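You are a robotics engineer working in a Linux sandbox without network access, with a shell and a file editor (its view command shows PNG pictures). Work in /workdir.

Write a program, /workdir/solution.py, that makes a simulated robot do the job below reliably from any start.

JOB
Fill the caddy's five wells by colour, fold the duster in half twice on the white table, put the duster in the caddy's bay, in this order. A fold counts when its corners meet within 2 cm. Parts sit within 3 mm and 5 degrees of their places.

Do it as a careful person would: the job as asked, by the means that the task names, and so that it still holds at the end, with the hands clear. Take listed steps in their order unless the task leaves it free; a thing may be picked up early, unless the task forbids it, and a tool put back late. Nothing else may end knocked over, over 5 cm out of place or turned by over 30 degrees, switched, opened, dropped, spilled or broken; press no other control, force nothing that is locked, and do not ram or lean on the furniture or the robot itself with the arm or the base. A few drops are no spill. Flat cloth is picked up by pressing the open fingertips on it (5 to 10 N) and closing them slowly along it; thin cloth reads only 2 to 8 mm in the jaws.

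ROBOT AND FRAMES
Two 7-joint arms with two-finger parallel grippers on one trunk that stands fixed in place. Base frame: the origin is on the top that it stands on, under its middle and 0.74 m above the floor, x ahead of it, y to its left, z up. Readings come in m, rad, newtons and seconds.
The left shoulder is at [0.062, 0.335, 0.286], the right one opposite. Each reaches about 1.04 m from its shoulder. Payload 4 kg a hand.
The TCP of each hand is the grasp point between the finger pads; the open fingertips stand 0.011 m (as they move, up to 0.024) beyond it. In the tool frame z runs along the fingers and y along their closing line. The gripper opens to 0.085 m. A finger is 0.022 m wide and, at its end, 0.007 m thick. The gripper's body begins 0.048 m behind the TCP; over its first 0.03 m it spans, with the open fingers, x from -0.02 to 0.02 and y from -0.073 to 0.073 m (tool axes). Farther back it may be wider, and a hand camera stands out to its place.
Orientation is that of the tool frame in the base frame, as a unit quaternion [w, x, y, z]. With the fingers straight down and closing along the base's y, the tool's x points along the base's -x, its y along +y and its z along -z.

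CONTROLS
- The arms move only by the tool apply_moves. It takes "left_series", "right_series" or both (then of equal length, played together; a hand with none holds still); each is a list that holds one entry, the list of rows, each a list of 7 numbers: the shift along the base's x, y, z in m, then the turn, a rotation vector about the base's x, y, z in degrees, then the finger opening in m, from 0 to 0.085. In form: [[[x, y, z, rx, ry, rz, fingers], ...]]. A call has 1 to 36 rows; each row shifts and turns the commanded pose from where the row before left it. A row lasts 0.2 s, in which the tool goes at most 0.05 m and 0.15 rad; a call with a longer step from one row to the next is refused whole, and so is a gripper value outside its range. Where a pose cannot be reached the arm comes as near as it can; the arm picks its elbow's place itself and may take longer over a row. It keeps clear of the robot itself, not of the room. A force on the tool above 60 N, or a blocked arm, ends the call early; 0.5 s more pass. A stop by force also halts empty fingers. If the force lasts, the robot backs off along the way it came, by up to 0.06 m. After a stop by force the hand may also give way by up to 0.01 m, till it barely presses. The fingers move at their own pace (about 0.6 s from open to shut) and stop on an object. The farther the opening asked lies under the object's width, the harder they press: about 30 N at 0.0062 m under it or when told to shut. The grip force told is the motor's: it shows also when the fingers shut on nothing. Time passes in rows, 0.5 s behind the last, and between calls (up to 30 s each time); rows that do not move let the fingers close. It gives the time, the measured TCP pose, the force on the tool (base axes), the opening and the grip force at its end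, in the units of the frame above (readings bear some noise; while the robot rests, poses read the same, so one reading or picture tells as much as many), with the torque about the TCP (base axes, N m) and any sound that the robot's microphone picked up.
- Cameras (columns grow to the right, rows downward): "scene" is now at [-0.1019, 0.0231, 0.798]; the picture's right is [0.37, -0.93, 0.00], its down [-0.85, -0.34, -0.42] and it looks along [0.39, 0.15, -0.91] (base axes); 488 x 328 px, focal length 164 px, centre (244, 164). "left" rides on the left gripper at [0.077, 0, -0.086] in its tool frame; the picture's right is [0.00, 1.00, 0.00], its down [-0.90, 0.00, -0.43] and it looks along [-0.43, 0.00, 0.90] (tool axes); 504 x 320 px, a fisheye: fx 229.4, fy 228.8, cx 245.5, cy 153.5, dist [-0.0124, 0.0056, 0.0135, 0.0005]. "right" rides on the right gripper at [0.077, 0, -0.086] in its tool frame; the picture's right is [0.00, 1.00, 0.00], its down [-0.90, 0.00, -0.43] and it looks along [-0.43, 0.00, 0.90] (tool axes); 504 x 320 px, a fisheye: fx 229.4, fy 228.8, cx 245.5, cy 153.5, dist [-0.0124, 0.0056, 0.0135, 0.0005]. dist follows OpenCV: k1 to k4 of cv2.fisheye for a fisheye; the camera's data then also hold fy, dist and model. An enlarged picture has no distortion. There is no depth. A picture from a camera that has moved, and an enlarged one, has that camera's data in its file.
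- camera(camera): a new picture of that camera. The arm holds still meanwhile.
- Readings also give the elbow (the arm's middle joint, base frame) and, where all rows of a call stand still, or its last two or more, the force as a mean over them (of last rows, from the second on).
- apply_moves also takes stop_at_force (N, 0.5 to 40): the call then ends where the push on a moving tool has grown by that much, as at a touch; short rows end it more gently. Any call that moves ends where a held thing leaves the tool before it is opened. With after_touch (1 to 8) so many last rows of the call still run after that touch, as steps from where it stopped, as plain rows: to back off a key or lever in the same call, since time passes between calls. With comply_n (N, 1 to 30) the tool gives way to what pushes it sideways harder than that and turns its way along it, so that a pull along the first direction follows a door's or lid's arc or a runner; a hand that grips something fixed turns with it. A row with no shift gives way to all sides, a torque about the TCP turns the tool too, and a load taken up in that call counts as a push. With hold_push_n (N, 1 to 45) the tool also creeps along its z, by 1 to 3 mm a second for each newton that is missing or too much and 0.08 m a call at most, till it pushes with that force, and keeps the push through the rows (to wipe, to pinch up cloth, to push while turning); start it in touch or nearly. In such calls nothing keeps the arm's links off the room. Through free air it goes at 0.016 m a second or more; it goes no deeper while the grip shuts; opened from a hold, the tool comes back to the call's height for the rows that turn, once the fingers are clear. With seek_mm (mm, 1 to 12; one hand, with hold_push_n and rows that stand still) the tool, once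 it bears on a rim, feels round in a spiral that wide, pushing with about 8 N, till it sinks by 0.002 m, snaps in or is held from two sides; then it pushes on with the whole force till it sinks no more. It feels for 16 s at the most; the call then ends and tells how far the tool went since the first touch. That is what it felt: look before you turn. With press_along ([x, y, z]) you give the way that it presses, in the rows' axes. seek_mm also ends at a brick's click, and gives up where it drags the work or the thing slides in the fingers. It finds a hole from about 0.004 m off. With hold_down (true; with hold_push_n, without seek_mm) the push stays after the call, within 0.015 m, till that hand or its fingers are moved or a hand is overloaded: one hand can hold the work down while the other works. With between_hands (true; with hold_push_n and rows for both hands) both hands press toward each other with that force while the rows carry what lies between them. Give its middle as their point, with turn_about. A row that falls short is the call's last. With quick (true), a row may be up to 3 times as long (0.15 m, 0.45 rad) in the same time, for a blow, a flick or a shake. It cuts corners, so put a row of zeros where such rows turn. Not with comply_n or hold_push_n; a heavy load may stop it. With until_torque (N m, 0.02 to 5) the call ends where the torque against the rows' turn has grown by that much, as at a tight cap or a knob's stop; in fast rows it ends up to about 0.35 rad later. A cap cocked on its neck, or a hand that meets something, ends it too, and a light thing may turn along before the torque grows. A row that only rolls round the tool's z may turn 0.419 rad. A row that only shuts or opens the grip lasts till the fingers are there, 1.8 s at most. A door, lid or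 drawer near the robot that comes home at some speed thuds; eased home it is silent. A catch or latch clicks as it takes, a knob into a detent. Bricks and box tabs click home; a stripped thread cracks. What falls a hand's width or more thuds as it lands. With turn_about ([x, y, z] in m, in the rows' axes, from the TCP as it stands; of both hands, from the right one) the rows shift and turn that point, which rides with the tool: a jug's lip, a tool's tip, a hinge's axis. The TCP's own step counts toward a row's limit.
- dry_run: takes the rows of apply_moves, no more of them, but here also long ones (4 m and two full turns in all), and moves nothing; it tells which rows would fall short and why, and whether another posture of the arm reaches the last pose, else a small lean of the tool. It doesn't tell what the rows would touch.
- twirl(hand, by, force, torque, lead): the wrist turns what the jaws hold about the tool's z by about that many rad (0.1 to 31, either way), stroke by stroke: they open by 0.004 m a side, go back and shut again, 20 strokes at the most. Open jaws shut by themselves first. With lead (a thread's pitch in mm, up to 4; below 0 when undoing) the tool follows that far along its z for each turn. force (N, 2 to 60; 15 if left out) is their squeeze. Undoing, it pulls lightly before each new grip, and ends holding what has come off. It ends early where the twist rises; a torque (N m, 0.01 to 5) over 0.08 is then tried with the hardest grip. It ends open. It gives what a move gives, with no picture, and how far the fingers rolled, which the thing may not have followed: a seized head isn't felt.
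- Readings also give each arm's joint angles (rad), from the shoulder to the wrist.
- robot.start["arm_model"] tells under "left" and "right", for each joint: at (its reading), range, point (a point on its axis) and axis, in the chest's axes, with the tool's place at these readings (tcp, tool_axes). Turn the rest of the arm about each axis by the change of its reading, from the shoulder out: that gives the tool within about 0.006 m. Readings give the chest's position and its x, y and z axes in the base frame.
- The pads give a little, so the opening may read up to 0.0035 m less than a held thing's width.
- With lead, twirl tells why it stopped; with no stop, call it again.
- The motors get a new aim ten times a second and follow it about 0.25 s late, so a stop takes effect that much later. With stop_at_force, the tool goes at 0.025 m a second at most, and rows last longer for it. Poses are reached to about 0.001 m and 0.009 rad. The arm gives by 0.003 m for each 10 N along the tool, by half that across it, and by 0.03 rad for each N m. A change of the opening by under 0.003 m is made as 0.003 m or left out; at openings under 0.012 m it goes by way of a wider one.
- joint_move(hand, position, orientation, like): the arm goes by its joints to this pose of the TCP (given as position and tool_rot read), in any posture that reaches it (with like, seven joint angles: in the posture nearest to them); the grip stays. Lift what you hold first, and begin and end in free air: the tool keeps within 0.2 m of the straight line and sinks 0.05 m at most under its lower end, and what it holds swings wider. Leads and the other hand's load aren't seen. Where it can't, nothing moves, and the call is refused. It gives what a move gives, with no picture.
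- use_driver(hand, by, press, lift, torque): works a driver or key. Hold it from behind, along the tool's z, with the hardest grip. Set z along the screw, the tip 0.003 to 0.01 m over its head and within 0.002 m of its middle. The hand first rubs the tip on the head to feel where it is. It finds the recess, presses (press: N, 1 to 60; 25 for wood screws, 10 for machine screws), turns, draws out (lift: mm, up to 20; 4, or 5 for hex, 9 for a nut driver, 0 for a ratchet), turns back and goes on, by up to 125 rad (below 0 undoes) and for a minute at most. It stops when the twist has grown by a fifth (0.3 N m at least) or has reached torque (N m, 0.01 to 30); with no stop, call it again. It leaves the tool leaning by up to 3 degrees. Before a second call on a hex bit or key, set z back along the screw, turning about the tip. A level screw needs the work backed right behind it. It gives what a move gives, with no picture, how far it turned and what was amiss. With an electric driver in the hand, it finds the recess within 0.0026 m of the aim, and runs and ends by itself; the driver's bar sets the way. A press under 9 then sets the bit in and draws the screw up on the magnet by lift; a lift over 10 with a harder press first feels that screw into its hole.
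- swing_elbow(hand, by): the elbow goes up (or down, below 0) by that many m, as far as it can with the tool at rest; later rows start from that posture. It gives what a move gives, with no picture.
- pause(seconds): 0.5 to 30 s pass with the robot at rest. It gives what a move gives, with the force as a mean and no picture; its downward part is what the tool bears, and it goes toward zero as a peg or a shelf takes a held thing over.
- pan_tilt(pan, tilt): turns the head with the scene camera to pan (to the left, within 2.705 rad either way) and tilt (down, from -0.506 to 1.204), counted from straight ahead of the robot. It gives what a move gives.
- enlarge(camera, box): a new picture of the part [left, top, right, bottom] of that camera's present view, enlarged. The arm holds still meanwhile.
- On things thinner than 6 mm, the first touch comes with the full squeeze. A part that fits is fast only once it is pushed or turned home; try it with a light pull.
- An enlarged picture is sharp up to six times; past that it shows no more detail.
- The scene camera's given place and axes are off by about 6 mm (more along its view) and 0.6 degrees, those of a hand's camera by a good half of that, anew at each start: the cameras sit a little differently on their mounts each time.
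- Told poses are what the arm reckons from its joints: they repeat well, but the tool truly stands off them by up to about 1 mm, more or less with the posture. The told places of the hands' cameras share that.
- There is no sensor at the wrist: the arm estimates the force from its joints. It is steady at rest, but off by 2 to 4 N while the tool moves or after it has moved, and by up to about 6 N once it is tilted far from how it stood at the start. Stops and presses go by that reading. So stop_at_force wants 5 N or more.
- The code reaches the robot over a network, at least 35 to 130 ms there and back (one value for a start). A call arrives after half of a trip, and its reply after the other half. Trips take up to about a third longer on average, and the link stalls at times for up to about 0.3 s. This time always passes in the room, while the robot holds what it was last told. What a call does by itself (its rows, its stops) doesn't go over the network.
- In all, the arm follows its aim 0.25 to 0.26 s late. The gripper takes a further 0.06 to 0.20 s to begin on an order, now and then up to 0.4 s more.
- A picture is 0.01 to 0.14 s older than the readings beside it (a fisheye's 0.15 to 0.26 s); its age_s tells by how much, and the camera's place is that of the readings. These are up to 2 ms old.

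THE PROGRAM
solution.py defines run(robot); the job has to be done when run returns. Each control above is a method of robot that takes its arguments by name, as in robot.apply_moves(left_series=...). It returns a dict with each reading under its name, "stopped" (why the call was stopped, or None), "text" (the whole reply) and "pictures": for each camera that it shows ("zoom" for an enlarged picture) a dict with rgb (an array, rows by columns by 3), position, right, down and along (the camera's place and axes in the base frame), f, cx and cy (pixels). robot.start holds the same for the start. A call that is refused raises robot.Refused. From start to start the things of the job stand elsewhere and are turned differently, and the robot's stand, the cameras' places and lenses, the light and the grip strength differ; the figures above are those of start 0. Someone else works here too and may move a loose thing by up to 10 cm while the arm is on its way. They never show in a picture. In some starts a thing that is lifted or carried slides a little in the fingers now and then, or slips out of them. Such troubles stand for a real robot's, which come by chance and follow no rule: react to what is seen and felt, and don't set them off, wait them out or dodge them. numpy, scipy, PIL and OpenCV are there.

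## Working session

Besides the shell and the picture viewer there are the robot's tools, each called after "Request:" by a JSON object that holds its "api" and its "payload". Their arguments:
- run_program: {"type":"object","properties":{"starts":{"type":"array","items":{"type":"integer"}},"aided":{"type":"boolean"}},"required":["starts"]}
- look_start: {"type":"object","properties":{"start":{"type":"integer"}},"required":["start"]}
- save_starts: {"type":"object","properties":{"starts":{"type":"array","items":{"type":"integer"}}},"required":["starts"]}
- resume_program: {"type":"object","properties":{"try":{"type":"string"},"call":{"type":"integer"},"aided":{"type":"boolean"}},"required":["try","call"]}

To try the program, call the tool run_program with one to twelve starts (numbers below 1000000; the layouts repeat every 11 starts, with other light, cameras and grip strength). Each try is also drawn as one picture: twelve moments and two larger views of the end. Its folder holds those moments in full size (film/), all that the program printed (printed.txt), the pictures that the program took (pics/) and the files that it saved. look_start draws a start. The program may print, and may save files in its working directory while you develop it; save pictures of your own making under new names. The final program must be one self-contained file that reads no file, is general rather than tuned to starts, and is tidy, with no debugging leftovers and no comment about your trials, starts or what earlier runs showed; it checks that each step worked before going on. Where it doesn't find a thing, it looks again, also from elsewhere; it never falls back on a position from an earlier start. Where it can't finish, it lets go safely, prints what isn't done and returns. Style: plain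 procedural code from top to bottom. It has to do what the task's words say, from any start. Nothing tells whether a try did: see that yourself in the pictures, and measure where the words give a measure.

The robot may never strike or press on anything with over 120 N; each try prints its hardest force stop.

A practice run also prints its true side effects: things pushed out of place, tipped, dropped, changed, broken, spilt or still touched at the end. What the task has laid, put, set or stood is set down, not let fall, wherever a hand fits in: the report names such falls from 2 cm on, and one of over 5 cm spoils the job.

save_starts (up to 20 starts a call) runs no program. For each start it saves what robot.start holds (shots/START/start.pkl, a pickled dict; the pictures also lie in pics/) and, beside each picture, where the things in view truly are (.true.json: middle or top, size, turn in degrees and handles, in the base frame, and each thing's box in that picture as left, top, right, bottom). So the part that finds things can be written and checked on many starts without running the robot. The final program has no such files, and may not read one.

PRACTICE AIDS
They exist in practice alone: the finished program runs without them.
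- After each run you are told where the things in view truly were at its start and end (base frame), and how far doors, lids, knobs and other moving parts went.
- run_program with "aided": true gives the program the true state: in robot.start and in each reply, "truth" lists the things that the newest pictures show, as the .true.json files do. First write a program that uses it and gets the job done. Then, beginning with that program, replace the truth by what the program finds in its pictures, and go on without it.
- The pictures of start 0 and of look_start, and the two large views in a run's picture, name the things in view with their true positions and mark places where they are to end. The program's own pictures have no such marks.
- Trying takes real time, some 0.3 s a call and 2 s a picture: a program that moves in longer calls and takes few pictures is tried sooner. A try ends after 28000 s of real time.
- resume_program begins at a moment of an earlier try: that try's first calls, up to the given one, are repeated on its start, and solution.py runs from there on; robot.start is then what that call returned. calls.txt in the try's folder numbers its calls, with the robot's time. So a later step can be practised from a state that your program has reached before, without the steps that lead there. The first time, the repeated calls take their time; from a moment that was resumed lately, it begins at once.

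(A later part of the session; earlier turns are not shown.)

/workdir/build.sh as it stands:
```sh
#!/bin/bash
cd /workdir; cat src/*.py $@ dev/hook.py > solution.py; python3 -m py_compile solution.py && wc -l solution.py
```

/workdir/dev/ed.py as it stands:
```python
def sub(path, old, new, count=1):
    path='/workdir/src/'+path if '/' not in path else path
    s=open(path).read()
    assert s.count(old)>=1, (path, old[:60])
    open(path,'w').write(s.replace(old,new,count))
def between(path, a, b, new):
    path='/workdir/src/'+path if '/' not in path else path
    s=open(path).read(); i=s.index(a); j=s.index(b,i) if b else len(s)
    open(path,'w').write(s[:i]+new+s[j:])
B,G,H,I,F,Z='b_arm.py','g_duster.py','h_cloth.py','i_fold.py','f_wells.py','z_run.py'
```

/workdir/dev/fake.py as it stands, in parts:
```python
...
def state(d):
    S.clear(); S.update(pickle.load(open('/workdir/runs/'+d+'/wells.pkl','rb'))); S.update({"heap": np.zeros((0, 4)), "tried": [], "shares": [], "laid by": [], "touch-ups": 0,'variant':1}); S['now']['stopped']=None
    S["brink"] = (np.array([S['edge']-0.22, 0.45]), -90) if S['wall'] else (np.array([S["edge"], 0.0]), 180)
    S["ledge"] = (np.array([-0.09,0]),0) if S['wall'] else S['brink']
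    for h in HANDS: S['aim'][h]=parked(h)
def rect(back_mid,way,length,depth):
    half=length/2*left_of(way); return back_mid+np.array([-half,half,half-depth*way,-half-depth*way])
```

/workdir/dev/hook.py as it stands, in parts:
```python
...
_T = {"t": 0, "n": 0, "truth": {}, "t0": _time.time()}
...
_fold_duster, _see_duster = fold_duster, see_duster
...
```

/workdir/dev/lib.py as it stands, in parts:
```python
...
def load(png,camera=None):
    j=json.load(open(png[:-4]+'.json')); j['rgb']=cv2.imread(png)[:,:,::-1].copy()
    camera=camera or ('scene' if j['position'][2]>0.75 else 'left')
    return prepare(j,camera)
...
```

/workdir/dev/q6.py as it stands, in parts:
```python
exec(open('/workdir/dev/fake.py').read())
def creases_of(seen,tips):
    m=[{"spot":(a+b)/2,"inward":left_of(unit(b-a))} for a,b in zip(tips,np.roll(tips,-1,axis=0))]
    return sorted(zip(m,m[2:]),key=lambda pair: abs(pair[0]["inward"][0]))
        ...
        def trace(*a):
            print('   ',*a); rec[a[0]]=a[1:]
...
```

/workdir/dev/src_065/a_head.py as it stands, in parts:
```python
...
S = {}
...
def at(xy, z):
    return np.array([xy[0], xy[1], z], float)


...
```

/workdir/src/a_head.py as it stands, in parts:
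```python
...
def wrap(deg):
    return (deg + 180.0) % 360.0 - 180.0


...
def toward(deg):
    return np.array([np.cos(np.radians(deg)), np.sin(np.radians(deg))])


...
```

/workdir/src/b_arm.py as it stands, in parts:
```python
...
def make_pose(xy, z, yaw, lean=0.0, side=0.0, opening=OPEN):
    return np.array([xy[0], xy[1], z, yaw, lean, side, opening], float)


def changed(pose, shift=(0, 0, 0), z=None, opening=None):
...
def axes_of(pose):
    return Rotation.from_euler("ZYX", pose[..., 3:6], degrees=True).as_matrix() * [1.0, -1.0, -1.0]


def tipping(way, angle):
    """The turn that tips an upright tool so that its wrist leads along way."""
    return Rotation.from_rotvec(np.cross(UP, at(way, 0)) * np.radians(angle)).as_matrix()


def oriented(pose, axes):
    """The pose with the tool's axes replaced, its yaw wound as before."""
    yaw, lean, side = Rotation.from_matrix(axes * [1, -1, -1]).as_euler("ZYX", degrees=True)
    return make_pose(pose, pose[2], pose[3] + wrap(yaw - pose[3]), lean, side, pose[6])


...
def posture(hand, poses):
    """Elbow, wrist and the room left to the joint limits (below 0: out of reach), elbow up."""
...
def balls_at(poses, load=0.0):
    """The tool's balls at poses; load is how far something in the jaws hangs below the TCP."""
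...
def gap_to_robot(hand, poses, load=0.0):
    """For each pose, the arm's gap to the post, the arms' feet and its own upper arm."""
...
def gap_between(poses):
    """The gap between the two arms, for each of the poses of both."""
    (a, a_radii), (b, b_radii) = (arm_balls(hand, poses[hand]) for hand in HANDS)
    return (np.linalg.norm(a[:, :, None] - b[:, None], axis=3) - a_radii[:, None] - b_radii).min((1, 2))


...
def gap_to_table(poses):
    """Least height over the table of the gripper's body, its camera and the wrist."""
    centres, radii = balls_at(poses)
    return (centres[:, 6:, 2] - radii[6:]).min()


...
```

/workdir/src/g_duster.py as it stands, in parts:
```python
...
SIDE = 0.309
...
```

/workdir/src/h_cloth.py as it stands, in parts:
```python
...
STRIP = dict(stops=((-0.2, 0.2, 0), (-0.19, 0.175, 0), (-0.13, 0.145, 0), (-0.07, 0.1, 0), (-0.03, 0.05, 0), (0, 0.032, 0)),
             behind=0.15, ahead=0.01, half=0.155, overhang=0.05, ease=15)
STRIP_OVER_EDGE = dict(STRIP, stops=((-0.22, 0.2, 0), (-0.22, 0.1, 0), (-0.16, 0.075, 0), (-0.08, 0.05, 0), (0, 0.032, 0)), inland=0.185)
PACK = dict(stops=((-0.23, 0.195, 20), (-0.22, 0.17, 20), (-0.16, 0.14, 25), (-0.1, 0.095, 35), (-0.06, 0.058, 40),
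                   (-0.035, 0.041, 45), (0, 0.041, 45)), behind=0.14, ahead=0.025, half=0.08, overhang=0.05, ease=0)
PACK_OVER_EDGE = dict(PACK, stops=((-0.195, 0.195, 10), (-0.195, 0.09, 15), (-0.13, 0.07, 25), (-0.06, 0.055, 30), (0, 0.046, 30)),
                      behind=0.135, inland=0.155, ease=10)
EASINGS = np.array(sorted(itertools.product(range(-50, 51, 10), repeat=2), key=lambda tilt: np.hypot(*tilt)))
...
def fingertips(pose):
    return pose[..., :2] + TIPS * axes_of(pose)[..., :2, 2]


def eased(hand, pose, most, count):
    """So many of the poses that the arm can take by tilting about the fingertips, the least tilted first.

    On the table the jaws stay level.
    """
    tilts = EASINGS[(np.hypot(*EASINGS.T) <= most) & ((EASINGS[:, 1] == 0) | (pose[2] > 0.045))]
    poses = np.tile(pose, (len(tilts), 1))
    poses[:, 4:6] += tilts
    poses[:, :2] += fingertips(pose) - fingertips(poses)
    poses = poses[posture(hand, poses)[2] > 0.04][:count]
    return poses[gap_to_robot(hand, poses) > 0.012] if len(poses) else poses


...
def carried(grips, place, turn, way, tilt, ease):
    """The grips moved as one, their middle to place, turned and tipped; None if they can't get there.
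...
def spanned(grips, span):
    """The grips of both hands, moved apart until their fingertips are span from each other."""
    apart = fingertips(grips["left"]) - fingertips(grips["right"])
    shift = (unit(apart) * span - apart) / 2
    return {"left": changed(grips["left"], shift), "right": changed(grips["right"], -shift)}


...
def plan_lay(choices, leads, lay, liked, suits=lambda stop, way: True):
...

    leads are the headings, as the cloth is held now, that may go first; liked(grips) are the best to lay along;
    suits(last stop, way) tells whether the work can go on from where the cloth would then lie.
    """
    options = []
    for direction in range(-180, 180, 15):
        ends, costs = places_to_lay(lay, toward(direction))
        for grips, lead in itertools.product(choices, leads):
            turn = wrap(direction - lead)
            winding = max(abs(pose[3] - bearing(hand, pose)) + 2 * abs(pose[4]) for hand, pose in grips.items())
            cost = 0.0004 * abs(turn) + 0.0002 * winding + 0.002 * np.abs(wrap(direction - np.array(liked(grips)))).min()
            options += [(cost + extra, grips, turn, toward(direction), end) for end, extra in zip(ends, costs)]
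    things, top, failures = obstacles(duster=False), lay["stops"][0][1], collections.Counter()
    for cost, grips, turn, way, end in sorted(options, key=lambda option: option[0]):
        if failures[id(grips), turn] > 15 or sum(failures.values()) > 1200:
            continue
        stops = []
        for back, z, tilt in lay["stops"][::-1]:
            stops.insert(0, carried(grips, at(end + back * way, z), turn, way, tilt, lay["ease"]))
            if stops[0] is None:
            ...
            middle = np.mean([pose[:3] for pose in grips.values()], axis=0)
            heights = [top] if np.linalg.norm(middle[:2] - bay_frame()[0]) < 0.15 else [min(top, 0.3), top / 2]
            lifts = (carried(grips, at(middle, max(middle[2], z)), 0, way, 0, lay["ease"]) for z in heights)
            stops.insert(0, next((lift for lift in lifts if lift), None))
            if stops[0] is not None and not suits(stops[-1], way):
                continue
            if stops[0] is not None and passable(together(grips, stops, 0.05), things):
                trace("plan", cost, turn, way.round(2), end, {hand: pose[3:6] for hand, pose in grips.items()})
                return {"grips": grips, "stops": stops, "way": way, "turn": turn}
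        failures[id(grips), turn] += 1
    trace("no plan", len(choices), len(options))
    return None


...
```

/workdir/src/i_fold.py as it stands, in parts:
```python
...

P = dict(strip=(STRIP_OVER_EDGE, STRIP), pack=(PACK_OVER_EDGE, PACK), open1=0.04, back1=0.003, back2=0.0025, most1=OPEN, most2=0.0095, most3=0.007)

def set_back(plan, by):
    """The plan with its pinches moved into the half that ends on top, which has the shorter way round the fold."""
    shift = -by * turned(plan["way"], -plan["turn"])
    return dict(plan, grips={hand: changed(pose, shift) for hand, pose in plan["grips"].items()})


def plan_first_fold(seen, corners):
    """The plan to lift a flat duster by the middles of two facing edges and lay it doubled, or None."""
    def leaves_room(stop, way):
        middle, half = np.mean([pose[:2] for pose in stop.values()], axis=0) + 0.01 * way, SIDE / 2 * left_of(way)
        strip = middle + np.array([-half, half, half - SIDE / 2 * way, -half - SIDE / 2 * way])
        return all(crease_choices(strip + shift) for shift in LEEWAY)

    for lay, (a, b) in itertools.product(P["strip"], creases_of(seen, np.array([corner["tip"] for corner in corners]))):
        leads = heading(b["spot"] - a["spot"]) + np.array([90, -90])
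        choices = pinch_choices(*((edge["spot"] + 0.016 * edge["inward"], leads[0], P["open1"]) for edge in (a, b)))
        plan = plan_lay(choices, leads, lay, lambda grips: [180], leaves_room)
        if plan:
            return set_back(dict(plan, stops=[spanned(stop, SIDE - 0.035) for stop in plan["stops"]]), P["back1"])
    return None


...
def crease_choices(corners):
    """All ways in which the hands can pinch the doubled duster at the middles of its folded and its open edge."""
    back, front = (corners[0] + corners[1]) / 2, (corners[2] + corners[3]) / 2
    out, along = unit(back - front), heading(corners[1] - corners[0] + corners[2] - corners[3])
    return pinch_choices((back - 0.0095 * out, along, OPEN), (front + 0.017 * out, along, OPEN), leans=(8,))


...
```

```bash
cd /workdir; grep -n "gap_to_table" src/*.py; cat > /tmp/e3.py <<'E'
exec(open('/workdir/dev/ed.py').read())
sub(B,'''    """Least height over the table of the gripper's body, its camera and the wrist."""
    centres, radii = balls_at(poses)
    return (centres[:, 6:, 2] - radii[6:]).min()''','''    """For each pose, the least height over the table of the gripper's body, its camera and the wrist."""
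    centres, radii = balls_at(poses)
    return (centres[:, 6:, 2] - radii[6:]).min(1)''')
import re
s=open('/workdir/src/f_wells.py').read(); print(re.findall(r'.*gap_to_table.*',s))
sub(H,'return poses[gap_to_robot(hand, poses) > 0.012] if len(poses) else poses','return poses[(gap_to_robot(hand, poses) > 0.012) & (gap_to_table(poses) > 0.01)] if len(poses) else poses')
sub(H,'''((-0.195, 0.195, 10), (-0.195, 0.09, 15), (-0.13, 0.07, 25), (-0.06, 0.055, 30), (0, 0.046, 30)),
                      behind=0.135, inland=0.155, ease=10)''','''((-0.19, 0.195, 20), (-0.19, 0.09, 25), (-0.13, 0.07, 30), (-0.06, 0.055, 30), (0, 0.046, 30)),
                      behind=0.135, inland=0.155, ease=30)''')
sub(I,'leans=(8,))','leans=(8, -16))')
E
python3 /tmp/e3.py; python3 dev/q6.py 074_start25 074_start26 072_start13 072_start19 | cut -c1-420
```

```text
src/b_arm.py:181:def gap_to_table(poses):
src/f_wells.py:52:                if gap > 0.002 and gap_to_table(path) > 0.008:
src/f_wells.py:276:        if fits(hand, path, things) and gap_to_table(path) > 0.008 and grips(S["near"], part, foot, axis, next_leans):
['                if gap > 0.002 and gap_to_table(path) > 0.008:', '        if fits(hand, path, things) and gap_to_table(path) > 0.008 and grips(S["near"], part, foot, axis, next_leans):']
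074_start25 0.43750000000000033 False (array([0.27 , 0.527]), array([[-0.001,  1.   ],
       [ 1.   ,  0.001]]))
    plan 0.07167164338124014 0.0 [-1. -0.] [ 0.253 -0.   ] {'right': array([90., 10.,  0.]), 'left': array([-90.,  10.,   0.])}
 fold1 6 0.2
[{'left': [-90.0, 10.0, 0.0], 'right': [90.0, 10.0, 0.0]}, {'left': [-90.0, 10.0, 0.0], 'right': [90.0, 10.0, 0.0]}, {'left': [-90.0, 10.0, 0.0], 'right': [90.0, 10.0, 0.0]}, {'left': [-90.0, 10.0, 0.0], 'right': [90.0, 10.0, 0.0]}, {'left': [-90.0, 10.0, 0.0], 'right': [90.0, 10.0, 0.0]}, {'left': [-90.0, 10.0, 0.0], 'right': [90.0, 10.0, 0.0]}]
    plan 0.3169688049207967 90.0 [-1. -0.] [ 0.283 -0.   ] {'right': array([180.,   8.,   0.]), 'left': array([0., 8., 0.])}
 fold2 6 0.2
[{'right': [180.0, 8.0, 0.0], 'left': [0.0, 8.0, 0.0]}, {'right': [273.0, 8.0, 40.0], 'left': [87.0, 8.0, -20.0]}, {'right': [273.0, 7.0, 35.0], 'left': [87.0, 7.0, -15.0]}, {'right': [274.0, 7.0, 30.0], 'left': [86.0, 7.0, -10.0]}, {'right': [274.0, -3.0, 30.0], 'left': [86.0, -3.0, -10.0]}, {'right': [274.0, -3.0, 30.0], 'left': [86.0, 7.0, -0.0]}]
    slide right [0.345 0.001] [ 0.374 -0.007] 65.0
 slide 65.0 0.2
[  0.435   0.016  -0.01  -70.      0.    -55.      0.08 ] [  0.344  -0.018   0.239 -70.      0.      0.      0.   ]
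    taken 0.0035
    over the bay [0.706 0.708] 0.0035 [  0.337   0.593   0.044 -44.949   0.    -45.      0.   ]
{'way': array([0.706, 0.708])} 0.3
    slide left [0.345 0.001] [0.391 0.01 ] -5.0
 slide -5.0 0.4
[  0.446   0.056  -0.008 -50.      0.    -65.      0.08 ] [  0.366  -0.011   0.239 -50.      0.      0.      0.   ]
    taken 0.0035
    over the bay [0.706 0.708] 0.0035 [  0.337   0.593   0.044 -44.949   0.    -45.      0.   ]
{'way': array([0.706, 0.708])} 0.3
074_start26 0.4900000000000003 False (array([0.321, 0.581]), array([[ 0.005,  1.   ],
       [ 1.   , -0.005]]))
    plan 0.07050139011871212 0.0 [-1. -0.] [ 0.305 -0.   ] {'right': array([90.,  0.,  0.]), 'left': array([-90.,   0.,   0.])}
 fold1 6 0.2
[{'left': [-90.0, 0.0, 0.0], 'right': [90.0, 0.0, 0.0]}, {'left': [-90.0, 0.0, 0.0], 'right': [90.0, 0.0, 0.0]}, {'left': [-90.0, 0.0, 0.0], 'right': [90.0, 0.0, 0.0]}, {'left': [-90.0, 0.0, 0.0], 'right': [90.0, 0.0, 0.0]}, {'left': [-90.0, 0.0, 0.0], 'right': [90.0, 0.0, 0.0]}, {'left': [-90.0, 0.0, 0.0], 'right': [90.0, 0.0, 0.0]}]
    plan 0.3308630142769324 -90.0 [-1. -0.] [0.335 0.045] {'right': array([180.,   8.,   0.]), 'left': array([0., 8., 0.])}
 fold2 6 1.2
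[{'right': [180.0, 8.0, 0.0], 'left': [0.0, 8.0, 0.0]}, {'right': [87.0, 8.0, -40.0], 'left': [-87.0, -2.0, 10.0]}, {'right': [87.0, 17.0, -45.0], 'left': [-87.0, 7.0, 15.0]}, {'right': [86.0, 7.0, -40.0], 'left': [-86.0, 7.0, 10.0]}, {'right': [86.0, 7.0, -40.0], 'left': [-86.0, 7.0, 10.0]}, {'right': [86.0, 7.0, -40.0], 'left': [-86.0, 7.0, 10.0]}]
    slide left [0.394 0.045] [0.443 0.05 ] 85.0
 slide 85.0 0.4
[  0.493   0.092  -0.01  -50.      0.    -55.      0.08 ] [  0.419   0.029   0.239 -50.      0.      0.      0.   ]
    taken 0.0035
    over the bay [0.711 0.703] 0.0035 [  0.388   0.647   0.044 -45.31    0.    -45.      0.   ]
{'way': array([0.711, 0.703])} 0.3
    slide left [0.394 0.045] [0.443 0.05 ] -5.0
 slide -5.0 0.4
[  0.493   0.092  -0.01  -50.      0.    -55.      0.08 ] [  0.419   0.029   0.239 -50.      0.      0.      0.   ]
    taken 0.0035
    over the bay [0.711 0.703] 0.0035 [  0.388   0.647   0.044 -45.31    0.    -45.      0.   ]
{'way': array([0.711, 0.703])} 0.4
072_start13 0.6100000000000004 True (array([ 0.076, -0.571]), array([[-0.007, -1.   ],
       [-1.   ,  0.007]]))
    no plan 4 48
    no plan 0 0
    plan 0.10535843844722592 0.0 [-1. -0.] [0.332 0.09 ] {'right': array([90.,  0.,  0.]), 'left': array([90.,  0.,  0.])}
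 fold1 7 0.6
[{'left': [90.0, 0.0, 0.0], 'right': [90.0, 0.0, 0.0]}, {'left': [90.0, 0.0, 0.0], 'right': [90.0, 0.0, 0.0]}, {'left': [90.0, 0.0, 0.0], 'right': [90.0, 0.0, 0.0]}, {'left': [90.0, 0.0, 0.0], 'right': [90.0, 0.0, 0.0]}, {'left': [90.0, 0.0, 0.0], 'right': [90.0, 0.0, 0.0]}, {'left': [90.0, 0.0, 0.0], 'right': [90.0, 0.0, 0.0]}, {'left': [90.0, -10.0, 0.0], 'right': [90.0, 0.0, 0.0]}]
    plan 0.3697801960128359 0.0 [ 0. -1.] [0.405 0.295] {'right': array([  0., -16.,   0.]), 'left': array([-0.,  8.,  0.])}
 fold2 6 0.1
[{'right': [0.0, -16.0, 0.0], 'left': [-0.0, 8.0, -0.0]}, {'right': [-6.0, -15.0, 41.0], 'left': [3.0, 8.0, 20.0]}, {'right': [-7.0, -14.0, 36.0], 'left': [3.0, 7.0, 25.0]}, {'right': [-8.0, -14.0, 31.0], 'left': [4.0, 7.0, 30.0]}, {'right': [-8.0, -14.0, 31.0], 'left': [4.0, 7.0, 30.0]}, {'right': [-8.0, -14.0, 21.0], 'left': [4.0, 7.0, 30.0]}]
072_start19 0.6050000000000004 True (array([ 0.078, -0.577]), array([[-0.002, -1.   ],
       [-1.   ,  0.002]]))
    no plan 4 48
    no plan 0 0
    plan 0.017301653238380718 0.0 [-1. -0.] [ 0.332 -0.   ] {'right': array([90.,  0.,  0.]), 'left': array([90.,  0.,  0.])}
 fold1 7 0.7
[{'left': [90.0, 0.0, 0.0], 'right': [90.0, 0.0, 0.0]}, {'left': [90.0, 0.0, 0.0], 'right': [90.0, 0.0, 0.0]}, {'left': [90.0, 0.0, 0.0], 'right': [90.0, 0.0, 0.0]}, {'left': [90.0, 0.0, 0.0], 'right': [90.0, 0.0, 0.0]}, {'left': [90.0, 0.0, 0.0], 'right': [90.0, 0.0, 0.0]}, {'left': [90.0, 0.0, 0.0], 'right': [90.0, 0.0, 0.0]}, {'left': [90.0, 0.0, 0.0], 'right': [90.0, 0.0, 0.0]}]
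    plan 0.36867554259764046 0.0 [ 0. -1.] [0.4   0.295] {'right': array([  0., -16.,   0.]), 'left': array([-0.,  8.,  0.])}
 fold2 6 0.1
[{'right': [0.0, -16.0, 0.0], 'left': [-0.0, 8.0, -0.0]}, {'right': [-6.0, -15.0, 31.0], 'left': [3.0, -2.0, 20.0]}, {'right': [-7.0, -14.0, 36.0], 'left': [3.0, 7.0, 25.0]}, {'right': [-8.0, -14.0, 31.0], 'left': [4.0, 7.0, 30.0]}, {'right': [-8.0, -14.0, 31.0], 'left': [4.0, 7.0, 30.0]}, {'right': [-8.0, -14.0, 21.0], 'left': [4.0, 7.0, 30.0]}]
```

```bash
cd /workdir; sed -i 's/gap_to_table(path) > 0.008/gap_to_table(path).min() > 0.008/' src/f_wells.py; cat > /tmp/e3.py <<'E'
exec(open('/workdir/dev/ed.py').read())
sub(H,'behind=0.135, inland=0.155, ease=30)','behind=0.135, inland=0.155, ease=30, turn=50)')
sub(H,'''            turn = wrap(direction - lead)
''','''            turn = wrap(direction - lead)
            if abs(turn) > lay.get("turn", 180):
                continue
''')
sub(I,'lambda grips: [180], leaves_room','lambda grips: S["brink"][1] + np.array([90, -90]), leaves_room')
sub(I,'strip=(STRIP_OVER_EDGE, STRIP), pack=(PACK_OVER_EDGE, PACK)','strip=(STRIP,), pack=(PACK_OVER_EDGE,)')
sub(I,'''    for lay, (a, b) in itertools.product(P["strip"], creases_of(seen, np.array([corner["tip"] for corner in corners]))):''','''    plans = []
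    for lay, (a, b) in itertools.product(P["strip"], creases_of(seen, np.array([corner["tip"] for corner in corners]))):''')
sub(I,'''            return set_back(dict(plan, stops=[spanned(stop, SIDE - 0.035) for stop in plan["stops"]]), P["back1"])
    return None
''','''            plans.append(set_back(dict(plan, stops=[spanned(stop, SIDE - 0.035) for stop in plan["stops"]]), P["back1"]))
    return min(plans, key=lambda plan: plan["cost"], default=None)
''')
sub(H,'"way": way, "turn": turn}','"way": way, "turn": turn, "cost": cost}')
E
python3 /tmp/e3.py; python3 dev/q6.py 074_start25 074_start26 074_start27 072_start13 072_start19 | cut -c1-420 | grep -v "^\[ \|taken\|way'"
```

```text
074_start25 0.43750000000000033 False (array([0.27 , 0.527]), array([[-0.001,  1.   ],
       [ 1.   ,  0.001]]))
    plan 0.1361716433812404 45.0 [-0.71 -0.71] [ 0.197 -0.049] {'right': array([90., 10.,  0.]), 'left': array([-90.,  10.,   0.])}
    plan 0.15822366321719633 45.0 [ 0.71 -0.71] [ 0.295 -0.079] {'left': array([-0.,  0.,  0.]), 'right': array([-0.,  0.,  0.])}
 fold1 7 13.8
[{'left': [-90.0, 10.0, 0.0], 'right': [90.0, 10.0, 0.0]}, {'left': [-45.0, 10.0, 0.0], 'right': [135.0, 10.0, -0.0]}, {'left': [-45.0, 10.0, 0.0], 'right': [135.0, 10.0, -0.0]}, {'left': [-45.0, 10.0, 0.0], 'right': [135.0, 10.0, -0.0]}, {'left': [-45.0, 10.0, 0.0], 'right': [135.0, 10.0, -0.0]}, {'left': [-45.0, 10.0, 0.0], 'right': [135.0, 10.0, -0.0]}, {'left': [-45.0, 20.0, 0.0], 'right': [135.0, 0.0, -0.0]}]
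    plan 0.30053668105893805 45.0 [-1. -0.] [ 0.283 -0.045] {'left': array([-135.,    8.,    0.]), 'right': array([45.,  8.,  0.])}
 fold2 6 0.3
[{'left': [-135.0, 8.0, 0.0], 'right': [45.0, 8.0, 10.0]}, {'left': [-87.0, 8.0, 40.0], 'right': [87.0, -2.0, -10.0]}, {'left': [-87.0, 7.0, 45.0], 'right': [87.0, 7.0, -15.0]}, {'left': [-86.0, 7.0, 40.0], 'right': [86.0, 7.0, -10.0]}, {'left': [-86.0, 7.0, 40.0], 'right': [86.0, 7.0, -10.0]}, {'left': [-86.0, 7.0, 40.0], 'right': [86.0, 7.0, -10.0]}]
    slide right [ 0.342 -0.045] [ 0.374 -0.007] 65.0
 slide 65.0 0.3
    over the bay [0.706 0.708] 0.0035 [  0.337   0.593   0.044 -44.949   0.    -45.      0.   ]
    slide right [ 0.342 -0.045] [ 0.391 -0.05 ] -5.0
 slide -5.0 0.4
    over the bay [0.706 0.708] 0.0035 [  0.337   0.593   0.044 -44.949   0.    -45.      0.   ]
074_start26 0.4900000000000003 False (array([0.321, 0.581]), array([[ 0.005,  1.   ],
       [ 1.   , -0.005]]))
    plan 0.09164823674465054 -89.99999999999999 [ 0. -1.] [ 0.318 -0.1  ] {'right': array([90.,  0.,  0.]), 'left': array([90.,  0.,  0.])}
    plan 0.04443036373694272 0.0 [ 0. -1.] [ 0.318 -0.1  ] {'left': array([0., 0., 0.]), 'right': array([0., 0., 0.])}
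 fold1 7 7.3
[{'left': [0.0, 0.0, 0.0], 'right': [0.0, 0.0, 0.0]}, {'left': [0.0, 0.0, 0.0], 'right': [0.0, 0.0, 0.0]}, {'left': [0.0, 0.0, 0.0], 'right': [0.0, 0.0, 0.0]}, {'left': [0.0, 0.0, 0.0], 'right': [0.0, 0.0, 0.0]}, {'left': [0.0, 0.0, 0.0], 'right': [0.0, 0.0, 0.0]}, {'left': [0.0, 0.0, 0.0], 'right': [0.0, 0.0, 0.0]}, {'left': [0.0, 0.0, 0.0], 'right': [0.0, 0.0, 0.0]}]
    no plan 1 17
 fold2 None 0.3
074_start27 0.4400000000000003 False (array([0.272, 0.523]), array([[ 0.009,  1.   ],
       [ 1.   , -0.009]]))
    plan 0.13873922560931043 45.0 [-0.71 -0.71] [ 0.197 -0.049] {'right': array([90., 10.,  0.]), 'left': array([-90.,  10.,   0.])}
    plan 0.15941537615005727 45.0 [ 0.71 -0.71] [ 0.295 -0.079] {'right': array([0., 0., 0.]), 'left': array([0., 0., 0.])}
 fold1 7 14.1
[{'left': [-90.0, 10.0, -0.0], 'right': [90.0, 10.0, -0.0]}, {'left': [-45.0, 10.0, 0.0], 'right': [135.0, 10.0, 0.0]}, {'left': [-45.0, 10.0, 0.0], 'right': [135.0, 10.0, 0.0]}, {'left': [-45.0, 10.0, 0.0], 'right': [135.0, 10.0, 0.0]}, {'left': [-45.0, 10.0, 0.0], 'right': [135.0, 10.0, 0.0]}, {'left': [-45.0, 10.0, 0.0], 'right': [135.0, 10.0, 0.0]}, {'left': [-45.0, 20.0, 0.0], 'right': [135.0, 0.0, 0.0]}]
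    plan 0.293845959267396 45.0 [-1. -0.] [ 0.285 -0.03 ] {'left': array([-135.,    8.,    0.]), 'right': array([45.,  8.,  0.])}
 fold2 6 0.2
[{'left': [-135.0, 8.0, 0.0], 'right': [45.0, 8.0, 10.0]}, {'left': [-87.0, 8.0, 40.0], 'right': [87.0, -2.0, -10.0]}, {'left': [-87.0, 7.0, 35.0], 'right': [87.0, -3.0, -5.0]}, {'left': [-86.0, 7.0, 40.0], 'right': [86.0, 7.0, -10.0]}, {'left': [-86.0, 7.0, 40.0], 'right': [86.0, 7.0, -10.0]}, {'left': [-86.0, 7.0, 40.0], 'right': [86.0, 7.0, -10.0]}]
    slide right [ 0.344 -0.03 ] [ 0.376 -0.007] 65.0
 slide 65.0 0.3
    over the bay [0.714 0.7  ] 0.0035 [  0.339   0.589   0.044 -45.542  -0.    -45.      0.   ]
    slide right [ 0.344 -0.03 ] [ 0.393 -0.03 ] -5.0
 slide -5.0 0.4
    over the bay [0.714 0.7  ] 0.0035 [  0.339   0.589   0.044 -45.542  -0.    -45.      0.   ]
072_start13 0.6100000000000004 True (array([ 0.076, -0.571]), array([[-0.007, -1.   ],
       [-1.   ,  0.007]]))
    plan 0.10535843844722592 0.0 [-1. -0.] [0.332 0.09 ] {'right': array([90.,  0.,  0.]), 'left': array([90.,  0.,  0.])}
    no plan 0 0
 fold1 7 0.9
[{'left': [90.0, 0.0, 0.0], 'right': [90.0, 0.0, 0.0]}, {'left': [90.0, 0.0, 0.0], 'right': [90.0, 0.0, 0.0]}, {'left': [90.0, 0.0, 0.0], 'right': [90.0, 0.0, 0.0]}, {'left': [90.0, 0.0, 0.0], 'right': [90.0, 0.0, 0.0]}, {'left': [90.0, 0.0, 0.0], 'right': [90.0, 0.0, 0.0]}, {'left': [90.0, 0.0, 0.0], 'right': [90.0, 0.0, 0.0]}, {'left': [90.0, -10.0, 0.0], 'right': [90.0, 0.0, 0.0]}]
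    plan 0.3697801960128359 0.0 [ 0. -1.] [0.405 0.295] {'right': array([  0., -16.,   0.]), 'left': array([-0.,  8.,  0.])}
 fold2 6 0.1
[{'right': [0.0, -16.0, 0.0], 'left': [-0.0, 8.0, -0.0]}, {'right': [-6.0, -15.0, 41.0], 'left': [3.0, 8.0, 20.0]}, {'right': [-7.0, -14.0, 36.0], 'left': [3.0, 7.0, 25.0]}, {'right': [-8.0, -14.0, 31.0], 'left': [4.0, 7.0, 30.0]}, {'right': [-8.0, -14.0, 31.0], 'left': [4.0, 7.0, 30.0]}, {'right': [-8.0, -14.0, 21.0], 'left': [4.0, 7.0, 30.0]}]
072_start19 0.6050000000000004 True (array([ 0.078, -0.577]), array([[-0.002, -1.   ],
       [-1.   ,  0.002]]))
    plan 0.017301653238380718 0.0 [-1. -0.] [ 0.332 -0.   ] {'right': array([90.,  0.,  0.]), 'left': array([90.,  0.,  0.])}
    no plan 0 0
 fold1 7 0.9
[{'left': [90.0, 0.0, 0.0], 'right': [90.0, 0.0, 0.0]}, {'left': [90.0, 0.0, 0.0], 'right': [90.0, 0.0, 0.0]}, {'left': [90.0, 0.0, 0.0], 'right': [90.0, 0.0, 0.0]}, {'left': [90.0, 0.0, 0.0], 'right': [90.0, 0.0, 0.0]}, {'left': [90.0, 0.0, 0.0], 'right': [90.0, 0.0, 0.0]}, {'left': [90.0, 0.0, 0.0], 'right': [90.0, 0.0, 0.0]}, {'left': [90.0, 0.0, 0.0], 'right': [90.0, 0.0, 0.0]}]
    plan 0.36867554259764046 0.0 [ 0. -1.] [0.4   0.295] {'right': array([  0., -16.,   0.]), 'left': array([-0.,  8.,  0.])}
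 fold2 6 0.1
[{'right': [0.0, -16.0, 0.0], 'left': [-0.0, 8.0, -0.0]}, {'right': [-6.0, -15.0, 31.0], 'left': [3.0, -2.0, 20.0]}, {'right': [-7.0, -14.0, 36.0], 'left': [3.0, 7.0, 25.0]}, {'right': [-8.0, -14.0, 31.0], 'left': [4.0, 7.0, 30.0]}, {'right': [-8.0, -14.0, 31.0], 'left': [4.0, 7.0, 30.0]}, {'right': [-8.0, -14.0, 21.0], 'left': [4.0, 7.0, 30.0]}]
```

```bash
cd /workdir; cat > dev/q7.py <<'E'
exec(open('/workdir/dev/fake.py').read())
for d in ('074_start25','074_start26'):
    state(d); E=S['edge']; print(E)
    for y in (-0.11,-0.0775):
      strip=rect(np.array([E-0.172,y]),toward(-90),SIDE,SIDE/2)
      ch=crease_choices(strip); print([{h:p[:6].round(2).tolist() for h,p in g.items()} for g in ch], [gap_between(g) for g in ch])
    g={'left':make_pose((0.3,0.064),0.025,90,8),'right':make_pose((0.3,-0.064),0.025,-90,8)}
    for h in g: g[h][:2]+=g[h][:2]-fingertips(g[h])
    for back,z,tilt in PACK_OVER_EDGE['stops']:
      for t in (tilt,20,10,0):
        m=carried(g,at((E-0.155-back,0),z),0,toward(180),t,0)
        mm={h:oriented(changed(p,(E-0.155-back-0.3,0),z,0.0),tipping(toward(180),t)@axes_of(p)) for h,p in g.items()}
        print(back,z,t,m is not None,gap_between(mm),[posture(h,p)[0].round(2) for h,p in mm.items()],[posture(h,p)[2] for h,p in mm.items()])
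E
python3 dev/q7.py
```

```text
0.43750000000000033
[] []
[] []
-0.19 0.195 20 True [0.078] [array([[0.17, 0.25, 0.68]]), array([[ 0.17, -0.25,  0.68]])] [array([0.316]), array([0.317])]
-0.19 0.195 20 True [0.078] [array([[0.17, 0.25, 0.68]]), array([[ 0.17, -0.25,  0.68]])] [array([0.316]), array([0.317])]
-0.19 0.195 10 True [0.078] [array([[0.2 , 0.25, 0.67]]), array([[ 0.2 , -0.25,  0.67]])] [array([0.549]), array([0.549])]
-0.19 0.195 0 True [0.078] [array([[0.23, 0.24, 0.66]]), array([[ 0.23, -0.24,  0.66]])] [array([0.786]), array([0.786])]
-0.19 0.09 25 False [0.078] [array([[0.23, 0.2 , 0.65]]), array([[ 0.23, -0.2 ,  0.65]])] [array([-0.636]), array([-0.635])]
-0.19 0.09 20 False [0.078] [array([[0.24, 0.2 , 0.65]]), array([[ 0.24, -0.2 ,  0.65]])] [array([-0.006]), array([-0.005])]
-0.19 0.09 10 True [0.078] [array([[0.25, 0.21, 0.64]]), array([[ 0.25, -0.21,  0.64]])] [array([0.241]), array([0.241])]
-0.19 0.09 0 True [0.078] [array([[0.28, 0.21, 0.62]]), array([[ 0.28, -0.21,  0.62]])] [array([0.504]), array([0.504])]
-0.13 0.07 30 False [0.078] [array([[0.21, 0.16, 0.64]]), array([[ 0.21, -0.16,  0.64]])] [array([-1.756]), array([-1.756])]
-0.13 0.07 20 False [0.078] [array([[0.22, 0.19, 0.65]]), array([[ 0.22, -0.19,  0.65]])] [array([-0.73]), array([-0.728])]
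-0.13 0.07 10 True [0.078] [array([[0.24, 0.2 , 0.65]]), array([[ 0.24, -0.2 ,  0.65]])] [array([0.087]), array([0.087])]
-0.13 0.07 0 True [0.078] [array([[0.26, 0.2 , 0.63]]), array([[ 0.26, -0.21,  0.63]])] [array([0.345]), array([0.345])]
-0.06 0.055 30 False [0.078] [array([[0.18, 0.13, 0.63]]), array([[ 0.18, -0.13,  0.63]])] [array([-2.016]), array([-2.015])]
-0.06 0.055 20 False [0.078] [array([[0.19, 0.16, 0.65]]), array([[ 0.19, -0.16,  0.65]])] [array([-1.682]), array([-1.68])]
-0.06 0.055 10 False [0.078] [array([[0.21, 0.19, 0.65]]), array([[ 0.21, -0.19,  0.65]])] [array([-0.068]), array([-0.067])]
-0.06 0.055 0 True [0.078] [array([[0.23, 0.19, 0.64]]), array([[ 0.23, -0.19,  0.64]])] [array([0.18]), array([0.18])]
0 0.046 30 False [0.078] [array([[0.14, 0.09, 0.62]]), array([[ 0.14, -0.09,  0.62]])] [array([-2.194]), array([-2.193])]
0 0.046 20 False [0.078] [array([[0.16, 0.14, 0.65]]), array([[ 0.16, -0.14,  0.65]])] [array([-2.01]), array([-2.009])]
0 0.046 10 False [0.078] [array([[0.19, 0.17, 0.65]]), array([[ 0.19, -0.17,  0.65]])] [array([-0.912]), array([-0.906])]
0 0.046 0 True [0.078] [array([[0.21, 0.18, 0.65]]), array([[ 0.21, -0.18,  0.65]])] [array([0.049]), array([0.05])]
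0.4900000000000003
[{'right': [0.32, -0.11, 0.02, 90.0, -16.0, 0.0], 'left': [0.32, 0.03, 0.02, 90.0, 8.0, 0.0]}] [array([0.036])]
[{'right': [0.32, -0.07, 0.02, -90.0, 8.0, 0.0], 'left': [0.32, 0.06, 0.02, 90.0, 8.0, 0.0]}] [array([0.078])]
-0.19 0.195 20 True [0.078] [array([[0.21, 0.24, 0.67]]), array([[ 0.21, -0.24,  0.67]])] [array([0.361]), array([0.361])]
-0.19 0.195 20 True [0.078] [array([[0.21, 0.24, 0.67]]), array([[ 0.21, -0.24,  0.67]])] [array([0.361]), array([0.361])]
-0.19 0.195 10 True [0.078] [array([[0.23, 0.24, 0.66]]), array([[ 0.23, -0.24,  0.66]])] [array([0.614]), array([0.614])]
-0.19 0.195 0 True [0.078] [array([[0.27, 0.23, 0.64]]), array([[ 0.27, -0.23,  0.64]])] [array([0.787]), array([0.786])]
-0.19 0.09 25 False [0.078] [array([[0.26, 0.2 , 0.63]]), array([[ 0.26, -0.2 ,  0.63]])] [array([-0.042]), array([-0.041])]
-0.19 0.09 20 True [0.078] [array([[0.26, 0.21, 0.63]]), array([[ 0.26, -0.21,  0.63]])] [array([0.06]), array([0.06])]
-0.19 0.09 10 True [0.078] [array([[0.28, 0.21, 0.62]]), array([[ 0.28, -0.21,  0.62]])] [array([0.33]), array([0.33])]
-0.19 0.09 0 True [0.078] [array([[0.31, 0.21, 0.6 ]]), array([[ 0.31, -0.21,  0.6 ]])] [array([0.603]), array([0.603])]
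-0.13 0.07 30 False [0.078] [array([[0.24, 0.17, 0.63]]), array([[ 0.24, -0.17,  0.63]])] [array([-1.608]), array([-1.607])]
-0.13 0.07 20 False [0.078] [array([[0.25, 0.19, 0.64]]), array([[ 0.25, -0.19,  0.64]])] [array([-0.065]), array([-0.065])]
-0.13 0.07 10 True [0.078] [array([[0.26, 0.2 , 0.63]]), array([[ 0.26, -0.2 ,  0.63]])] [array([0.172]), array([0.172])]
-0.13 0.07 0 True [0.078] [array([[0.29, 0.21, 0.62]]), array([[ 0.29, -0.21,  0.62]])] [array([0.439]), array([0.439])]
-0.06 0.055 30 False [0.078] [array([[0.21, 0.14, 0.63]]), array([[ 0.21, -0.14,  0.63]])] [array([-1.905]), array([-1.904])]
-0.06 0.055 20 False [0.078] [array([[0.22, 0.18, 0.64]]), array([[ 0.22, -0.18,  0.64]])] [array([-1.338]), array([-1.336])]
-0.06 0.055 10 False [0.078] [array([[0.24, 0.19, 0.64]]), array([[ 0.24, -0.19,  0.64]])] [array([0.012]), array([0.012])]
-0.06 0.055 0 True [0.078] [array([[0.26, 0.2 , 0.63]]), array([[ 0.26, -0.2 ,  0.63]])] [array([0.272]), array([0.272])]
0 0.046 30 False [0.078] [array([[0.18, 0.11, 0.63]]), array([[ 0.18, -0.11,  0.63]])] [array([-2.089]), array([-2.088])]
0 0.046 20 False [0.078] [array([[0.2 , 0.15, 0.64]]), array([[ 0.2 , -0.15,  0.64]])] [array([-1.847]), array([-1.846])]
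0 0.046 10 False [0.078] [array([[0.21, 0.18, 0.65]]), array([[ 0.21, -0.18,  0.65]])] [array([-0.11]), array([-0.11])]
0 0.046 0 True [0.078] [array([[0.24, 0.19, 0.64]]), array([[ 0.24, -0.19,  0.64]])] [array([0.139]), array([0.14])]
```

```bash
cd /workdir; cat > /tmp/e3.py <<'E'
exec(open('/workdir/dev/ed.py').read())
sub(H,'((-0.19, 0.195, 20), (-0.19, 0.09, 25), (-0.13, 0.07, 30), (-0.06, 0.055, 30), (0, 0.046, 30))','((-0.18, 0.195, 0), (-0.18, 0.09, 0), (-0.13, 0.07, 0), (-0.06, 0.06, 0), (0, 0.05, 0))')
sub(H,'behind=0.135, inland=0.155, ease=30, turn=50','behind=0.12, inland=0.145, ease=45, turn=50')
E
python3 /tmp/e3.py; python3 dev/q6.py 074_start26 072_start19 | cut -c1-420 | grep -v "^\[ \|taken\|way'"; ls runs/074_start26/at*.pkl; grep -n "TRUE 11\|TRUE 12\|TRUE 13\|TRUE 16\|fold" runs/074_start26/log.txt
cat > dev/c6.py <<'E'
def experiment():
    import json
    Q = json.load(open("/workdir/dev/P.json")); trace(Q)
    S["brink"] = S["ledge"] = (np.array([0.49, 0.0]), 180)
    exec(Q.get("code", ""), globals())
    _T["cloth"] = _T["t"]; globals()["_CAP"] = Q.get("cap", 260)
    _fold_duster()
E
echo '{"cap": 300}' > dev/P.json; echo "074_start26/at387.pkl" > dev/states.txt; ./build.sh dev/resume.py dev/c6.py
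```

```text
074_start26 0.4900000000000003 False (array([0.321, 0.581]), array([[ 0.005,  1.   ],
       [ 1.   , -0.005]]))
    plan 0.09164823674465054 -89.99999999999999 [ 0. -1.] [ 0.318 -0.1  ] {'right': array([90.,  0.,  0.]), 'left': array([90.,  0.,  0.])}
    plan 0.04443036373694272 0.0 [ 0. -1.] [ 0.318 -0.1  ] {'left': array([0., 0., 0.]), 'right': array([0., 0., 0.])}
 fold1 7 7.6
[{'left': [0.0, 0.0, 0.0], 'right': [0.0, 0.0, 0.0]}, {'left': [0.0, 0.0, 0.0], 'right': [0.0, 0.0, 0.0]}, {'left': [0.0, 0.0, 0.0], 'right': [0.0, 0.0, 0.0]}, {'left': [0.0, 0.0, 0.0], 'right': [0.0, 0.0, 0.0]}, {'left': [0.0, 0.0, 0.0], 'right': [0.0, 0.0, 0.0]}, {'left': [0.0, 0.0, 0.0], 'right': [0.0, 0.0, 0.0]}, {'left': [0.0, 0.0, 0.0], 'right': [0.0, 0.0, 0.0]}]
    plan 0.28765976411563504 0.0 [-1. -0.] [ 0.345 -0.   ] {'right': array([ 90., -16.,   0.]), 'left': array([90.,  8.,  0.])}
 fold2 6 0.1
[{'right': [90.0, -16.0, 0.0], 'left': [90.0, 8.0, 0.0]}, {'right': [90.0, -16.0, 0.0], 'left': [90.0, 8.0, 0.0]}, {'right': [90.0, -16.0, 0.0], 'left': [90.0, 8.0, 0.0]}, {'right': [90.0, -16.0, 0.0], 'left': [90.0, 8.0, 0.0]}, {'right': [90.0, -16.0, 0.0], 'left': [90.0, 8.0, 0.0]}, {'right': [90.0, -16.0, 0.0], 'left': [90.0, 8.0, 0.0]}]
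    slide left [ 0.402 -0.   ] [0.443 0.01 ] 85.0
 slide 85.0 0.4
    over the bay [0.711 0.703] 0.0035 [  0.388   0.647   0.044 -45.31    0.    -45.      0.   ]
    slide left [ 0.402 -0.   ] [0.443 0.01 ] -5.0
 slide -5.0 0.4
    over the bay [0.711 0.703] 0.0035 [  0.388   0.647   0.044 -45.31    0.    -45.      0.   ]
072_start19 0.6050000000000004 True (array([ 0.078, -0.577]), array([[-0.002, -1.   ],
       [-1.   ,  0.002]]))
    plan 0.017301653238380718 0.0 [-1. -0.] [ 0.332 -0.   ] {'right': array([90.,  0.,  0.]), 'left': array([90.,  0.,  0.])}
    no plan 0 0
 fold1 7 0.9
[{'left': [90.0, 0.0, 0.0], 'right': [90.0, 0.0, 0.0]}, {'left': [90.0, 0.0, 0.0], 'right': [90.0, 0.0, 0.0]}, {'left': [90.0, 0.0, 0.0], 'right': [90.0, 0.0, 0.0]}, {'left': [90.0, 0.0, 0.0], 'right': [90.0, 0.0, 0.0]}, {'left': [90.0, 0.0, 0.0], 'right': [90.0, 0.0, 0.0]}, {'left': [90.0, 0.0, 0.0], 'right': [90.0, 0.0, 0.0]}, {'left': [90.0, 0.0, 0.0], 'right': [90.0, 0.0, 0.0]}]
    plan 0.37117554259764046 0.0 [ 0. -1.] [0.4   0.305] {'right': array([  0., -16.,   0.]), 'left': array([-0.,  8.,  0.])}
 fold2 6 0.1
[{'right': [0.0, -16.0, 0.0], 'left': [-0.0, 8.0, -0.0]}, {'right': [0.0, -16.0, 30.0], 'left': [-0.0, 8.0, -0.0]}, {'right': [0.0, -16.0, 30.0], 'left': [-0.0, 8.0, -0.0]}, {'right': [0.0, -16.0, 20.0], 'left': [-0.0, 8.0, -0.0]}, {'right': [0.0, -16.0, 10.0], 'left': [-0.0, 8.0, -0.0]}, {'right': [0.0, -16.0, 10.0], 'left': [-0.0, 8.0, -0.0]}]
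runs/074_start26/at188.pkl
runs/074_start26/at210.pkl
runs/074_start26/at237.pkl
runs/074_start26/at264.pkl
runs/074_start26/at295.pkl
runs/074_start26/at320.pkl
runs/074_start26/at344.pkl
runs/074_start26/at348.pkl
runs/074_start26/at365.pkl
runs/074_start26/at369.pkl
runs/074_start26/at387.pkl
runs/074_start26/at391.pkl
runs/074_start26/at414.pkl
runs/074_start26/at440.pkl
runs/074_start26/at464.pkl
runs/074_start26/at486.pkl
runs/074_start26/at508.pkl
178:[387 636s] TRUE 11 seen [[444, -170, 1], [129, -148, 4], [149, 164, 1], [462, 143, 1]] 1.0 dist [313, 314, 314, 316, 442, 446]
181:[391 643s] TRUE 12 side [[444, -170, 1], [129, -148, 4], [149, 164, 1], [462, 143, 1]] 1.0 dist [313, 314, 314, 316, 442, 446]
183:[391 643s] fold 1
188:[414 686s] TRUE 13 seen [[390, -158, 1], [384, -157, 1], [381, 160, 1], [387, 154, 1]] 0.51 dist [6, 8, 311, 312, 317, 318]
192:[414 686s] fold 2
199:[440 736s] TRUE 16 seen [[403, -80, 1], [393, -87, 1], [395, -83, 1], [407, -56, 14]] 0.26 dist [4, 9, 12, 28, 32, 36]
202:[440 736s] fold 3
2779 solution.py
```

Request:
{"api": "resume_program", "payload": {"try": "074_start26", "call": 387, "aided": true}}

```text
start 26: the program ran to its end; ended at 796 s after 86 calls; force stops 0; side effects: none; picture: runs/077_start26/film.png
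truly, at the start (base frame, m): glue stick middle [0.225, -0.04, 0.046], turned -166.0 degrees; oil bottle middle [0.364, 0.069, 0.044], turned -101.0 degrees; nozzle tube middle [0.066, -0.2, 0.031], turned 100.0 degrees; paste bottle middle [0.392, -0.232, 0.035], turned -137.0 degrees; grease pot middle [0.186, 0.043, 0.025], turned 23.0 degrees; duster middle [0.295, 0.25, 0.021], its own corners [[0.33, 0.265, 0.001], [0.254, 0.355, 0.001], [0.351, 0.279, 0.001], [0.233, 0.133, 0.001]], 24% lying open; white table top [0.14, 0.25, 0.0], turned -90.0 degrees; caddy's bay top [0.323, 0.575, 0.004], turned -90.0 degrees; care caddy middle [0.29, 0.575, 0.011], turned 90.0 degrees
truly, at the end (base frame, m): glue stick middle [0.182, 0.492, 0.05], turned -130.0 degrees; oil bottle middle [0.183, 0.536, 0.048], turned 31.0 degrees; nozzle tube middle [0.183, 0.578, 0.035], turned 159.0 degrees; paste bottle middle [0.184, 0.618, 0.039], turned -49.0 degrees; grease pot middle [0.184, 0.663, 0.029], turned 172.0 degrees; duster middle [0.35, 0.606, 0.013], its own corners [[0.425, 0.677, 0.023], [0.424, 0.663, 0.015], [0.42, 0.681, 0.016], [0.41, 0.661, 0.015]], 24% lying open; white table top [0.14, 0.25, 0.0], turned -90.0 degrees; caddy's bay top [0.321, 0.578, 0.004], turned -91.0 degrees; care caddy middle [0.288, 0.579, 0.011], turned 89.0 degrees
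Not done: the duster can't be checked in the bay
```

```bash
cd /workdir; cut -c1-260 runs/077_start26/log.txt
```

```text
[387 636s] restored /workdir/runs/074_start26/at387.pkl
[387 636s] {'cap': 300}
[392 641s] TRUE 1 seen [[444, -170, 1], [129, -148, 4], [149, 164, 1], [462, 143, 1]] 1.0 dist [313, 314, 314, 316, 442, 446]
[392 641s] round 0 1.0142 ['flat', 'flat', 'flat', 'flat']
[392 641s] lack 0.0026 [0.3085 0.3079 0.3064 0.307 ]
[392 641s] plan 0.0896 -86.3291 [ 0. -1.] [ 0.318 -0.1  ] {'right': array([86.3291, 10.    ,  0.    ]), 'left': array([86.3291,  0.    ,  0.    ])}
[392 641s] plan 0.0455 4.0053 [ 0. -1.] [ 0.318 -0.1  ] {'right': array([-4.0053,  0.    ,  0.    ]), 'left': array([-4.0053,  0.    ,  0.    ])}
[392 641s] fold 1
[395 653s] unmoved 0 14170
[400 667s] pinched [('right', 0.0255, 0.0024), ('left', 0.0257, 0.0041)] 7
[402 671s] laid True [0.0024, 0.0024] 
[404 676s] laid True [0.0024, 0.0024] 
[415 690s] TRUE 2 seen [[479, 36, 2], [162, 43, 1], [159, 43, 3], [465, 36, 3]] 0.5 dist [4, 14, 303, 306, 317, 320]
[415 690s] neat 1 [0.3072 0.1526 0.3101 0.155 ] 0.5052
[415 690s] round 1 0.5052 []
[415 690s] plan 0.2879 0.941 [-1. -0.] [ 0.345 -0.   ] {'right': array([ 88.8355, -16.    ,   0.    ]), 'left': array([88.8355,  8.    ,  0.    ])}
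[415 690s] fold 2
[418 697s] unmoved 0 10306
[422 704s] STOP apply_moves stopped in row 5 (right hand): the held thing left the tool; the commanded pose is now the measured one
[424 713s] pinched [('right', 0.0265, 0.0037), ('left', 0.0273, 0.0065)] 12
[426 718s] laid True [0.0037, 0.0044] 
[428 723s] laid True [0.0037, 0.0044] 
[440 740s] TRUE 3 seen [[460, 87, 4], [455, 77, 3], [447, 90, 1], [446, 78, 6]] 0.27 dist [10, 11, 13, 14, 15, 17]
[440 740s] neat 2 [0.1527 0.1575 0.1565 0.1566] 0.2597
[440 740s] round 2 0.2597 []
[440 740s] slide left [0.383  0.0078] [0.4434 0.0088] -6.1051
[443 745s] unmoved 0 4976
[455 762s] TRUE 4 seen [[524, 78, -16], [518, 69, -15], [512, 83, -13], [512, 70, -7]] 0.25 dist [10, 11, 13, 14, 15, 17]
[455 762s] neat 2 [0.153  0.1366 0.1576 0.148 ] 0.2309
[455 762s] round 2 0.2309 []
[455 762s] fold 3
[458 768s] unmoved 0 5492
[460 771s] TRUE 5 under [[524, 78, -16], [518, 69, -15], [512, 83, -13], [512, 70, -7]] 0.25 dist [10, 11, 13, 14, 15, 17]
[462 775s] taken 0.0065
[463 775s] TRUE 6 taken [[546, 92, 29], [536, 71, 19], [528, 87, 21], [534, 81, 25]] 0.22 dist [9, 12, 17, 18, 20, 25]
[467 787s] over the bay [0.7109 0.7033] 0.0051 [  0.3883   0.6468   0.044  -45.3098   0.     -45.       0.    ]
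[468 787s] TRUE 7 over [[255, 515, 279], [259, 505, 258], [247, 518, 263], [251, 510, 264]] 0.1 dist [9, 11, 16, 18, 18, 24]
[469 787s] caddy stays 0.5815
[471 792s] TRUE 8 laid [[411, 668, 63], [404, 648, 51], [394, 662, 53], [401, 656, 57]] 0.22 dist [10, 10, 17, 17, 21, 24]
[473 796s] NOTE ['left hand out of reach, approached as far as the arm can: row 5 (row 5: joint 6 at its end (1 is at the shoulder); short by 0.008 m and 0.017 rad)']
[473 796s] END wall 1011.6966 cpu 12.2947
```

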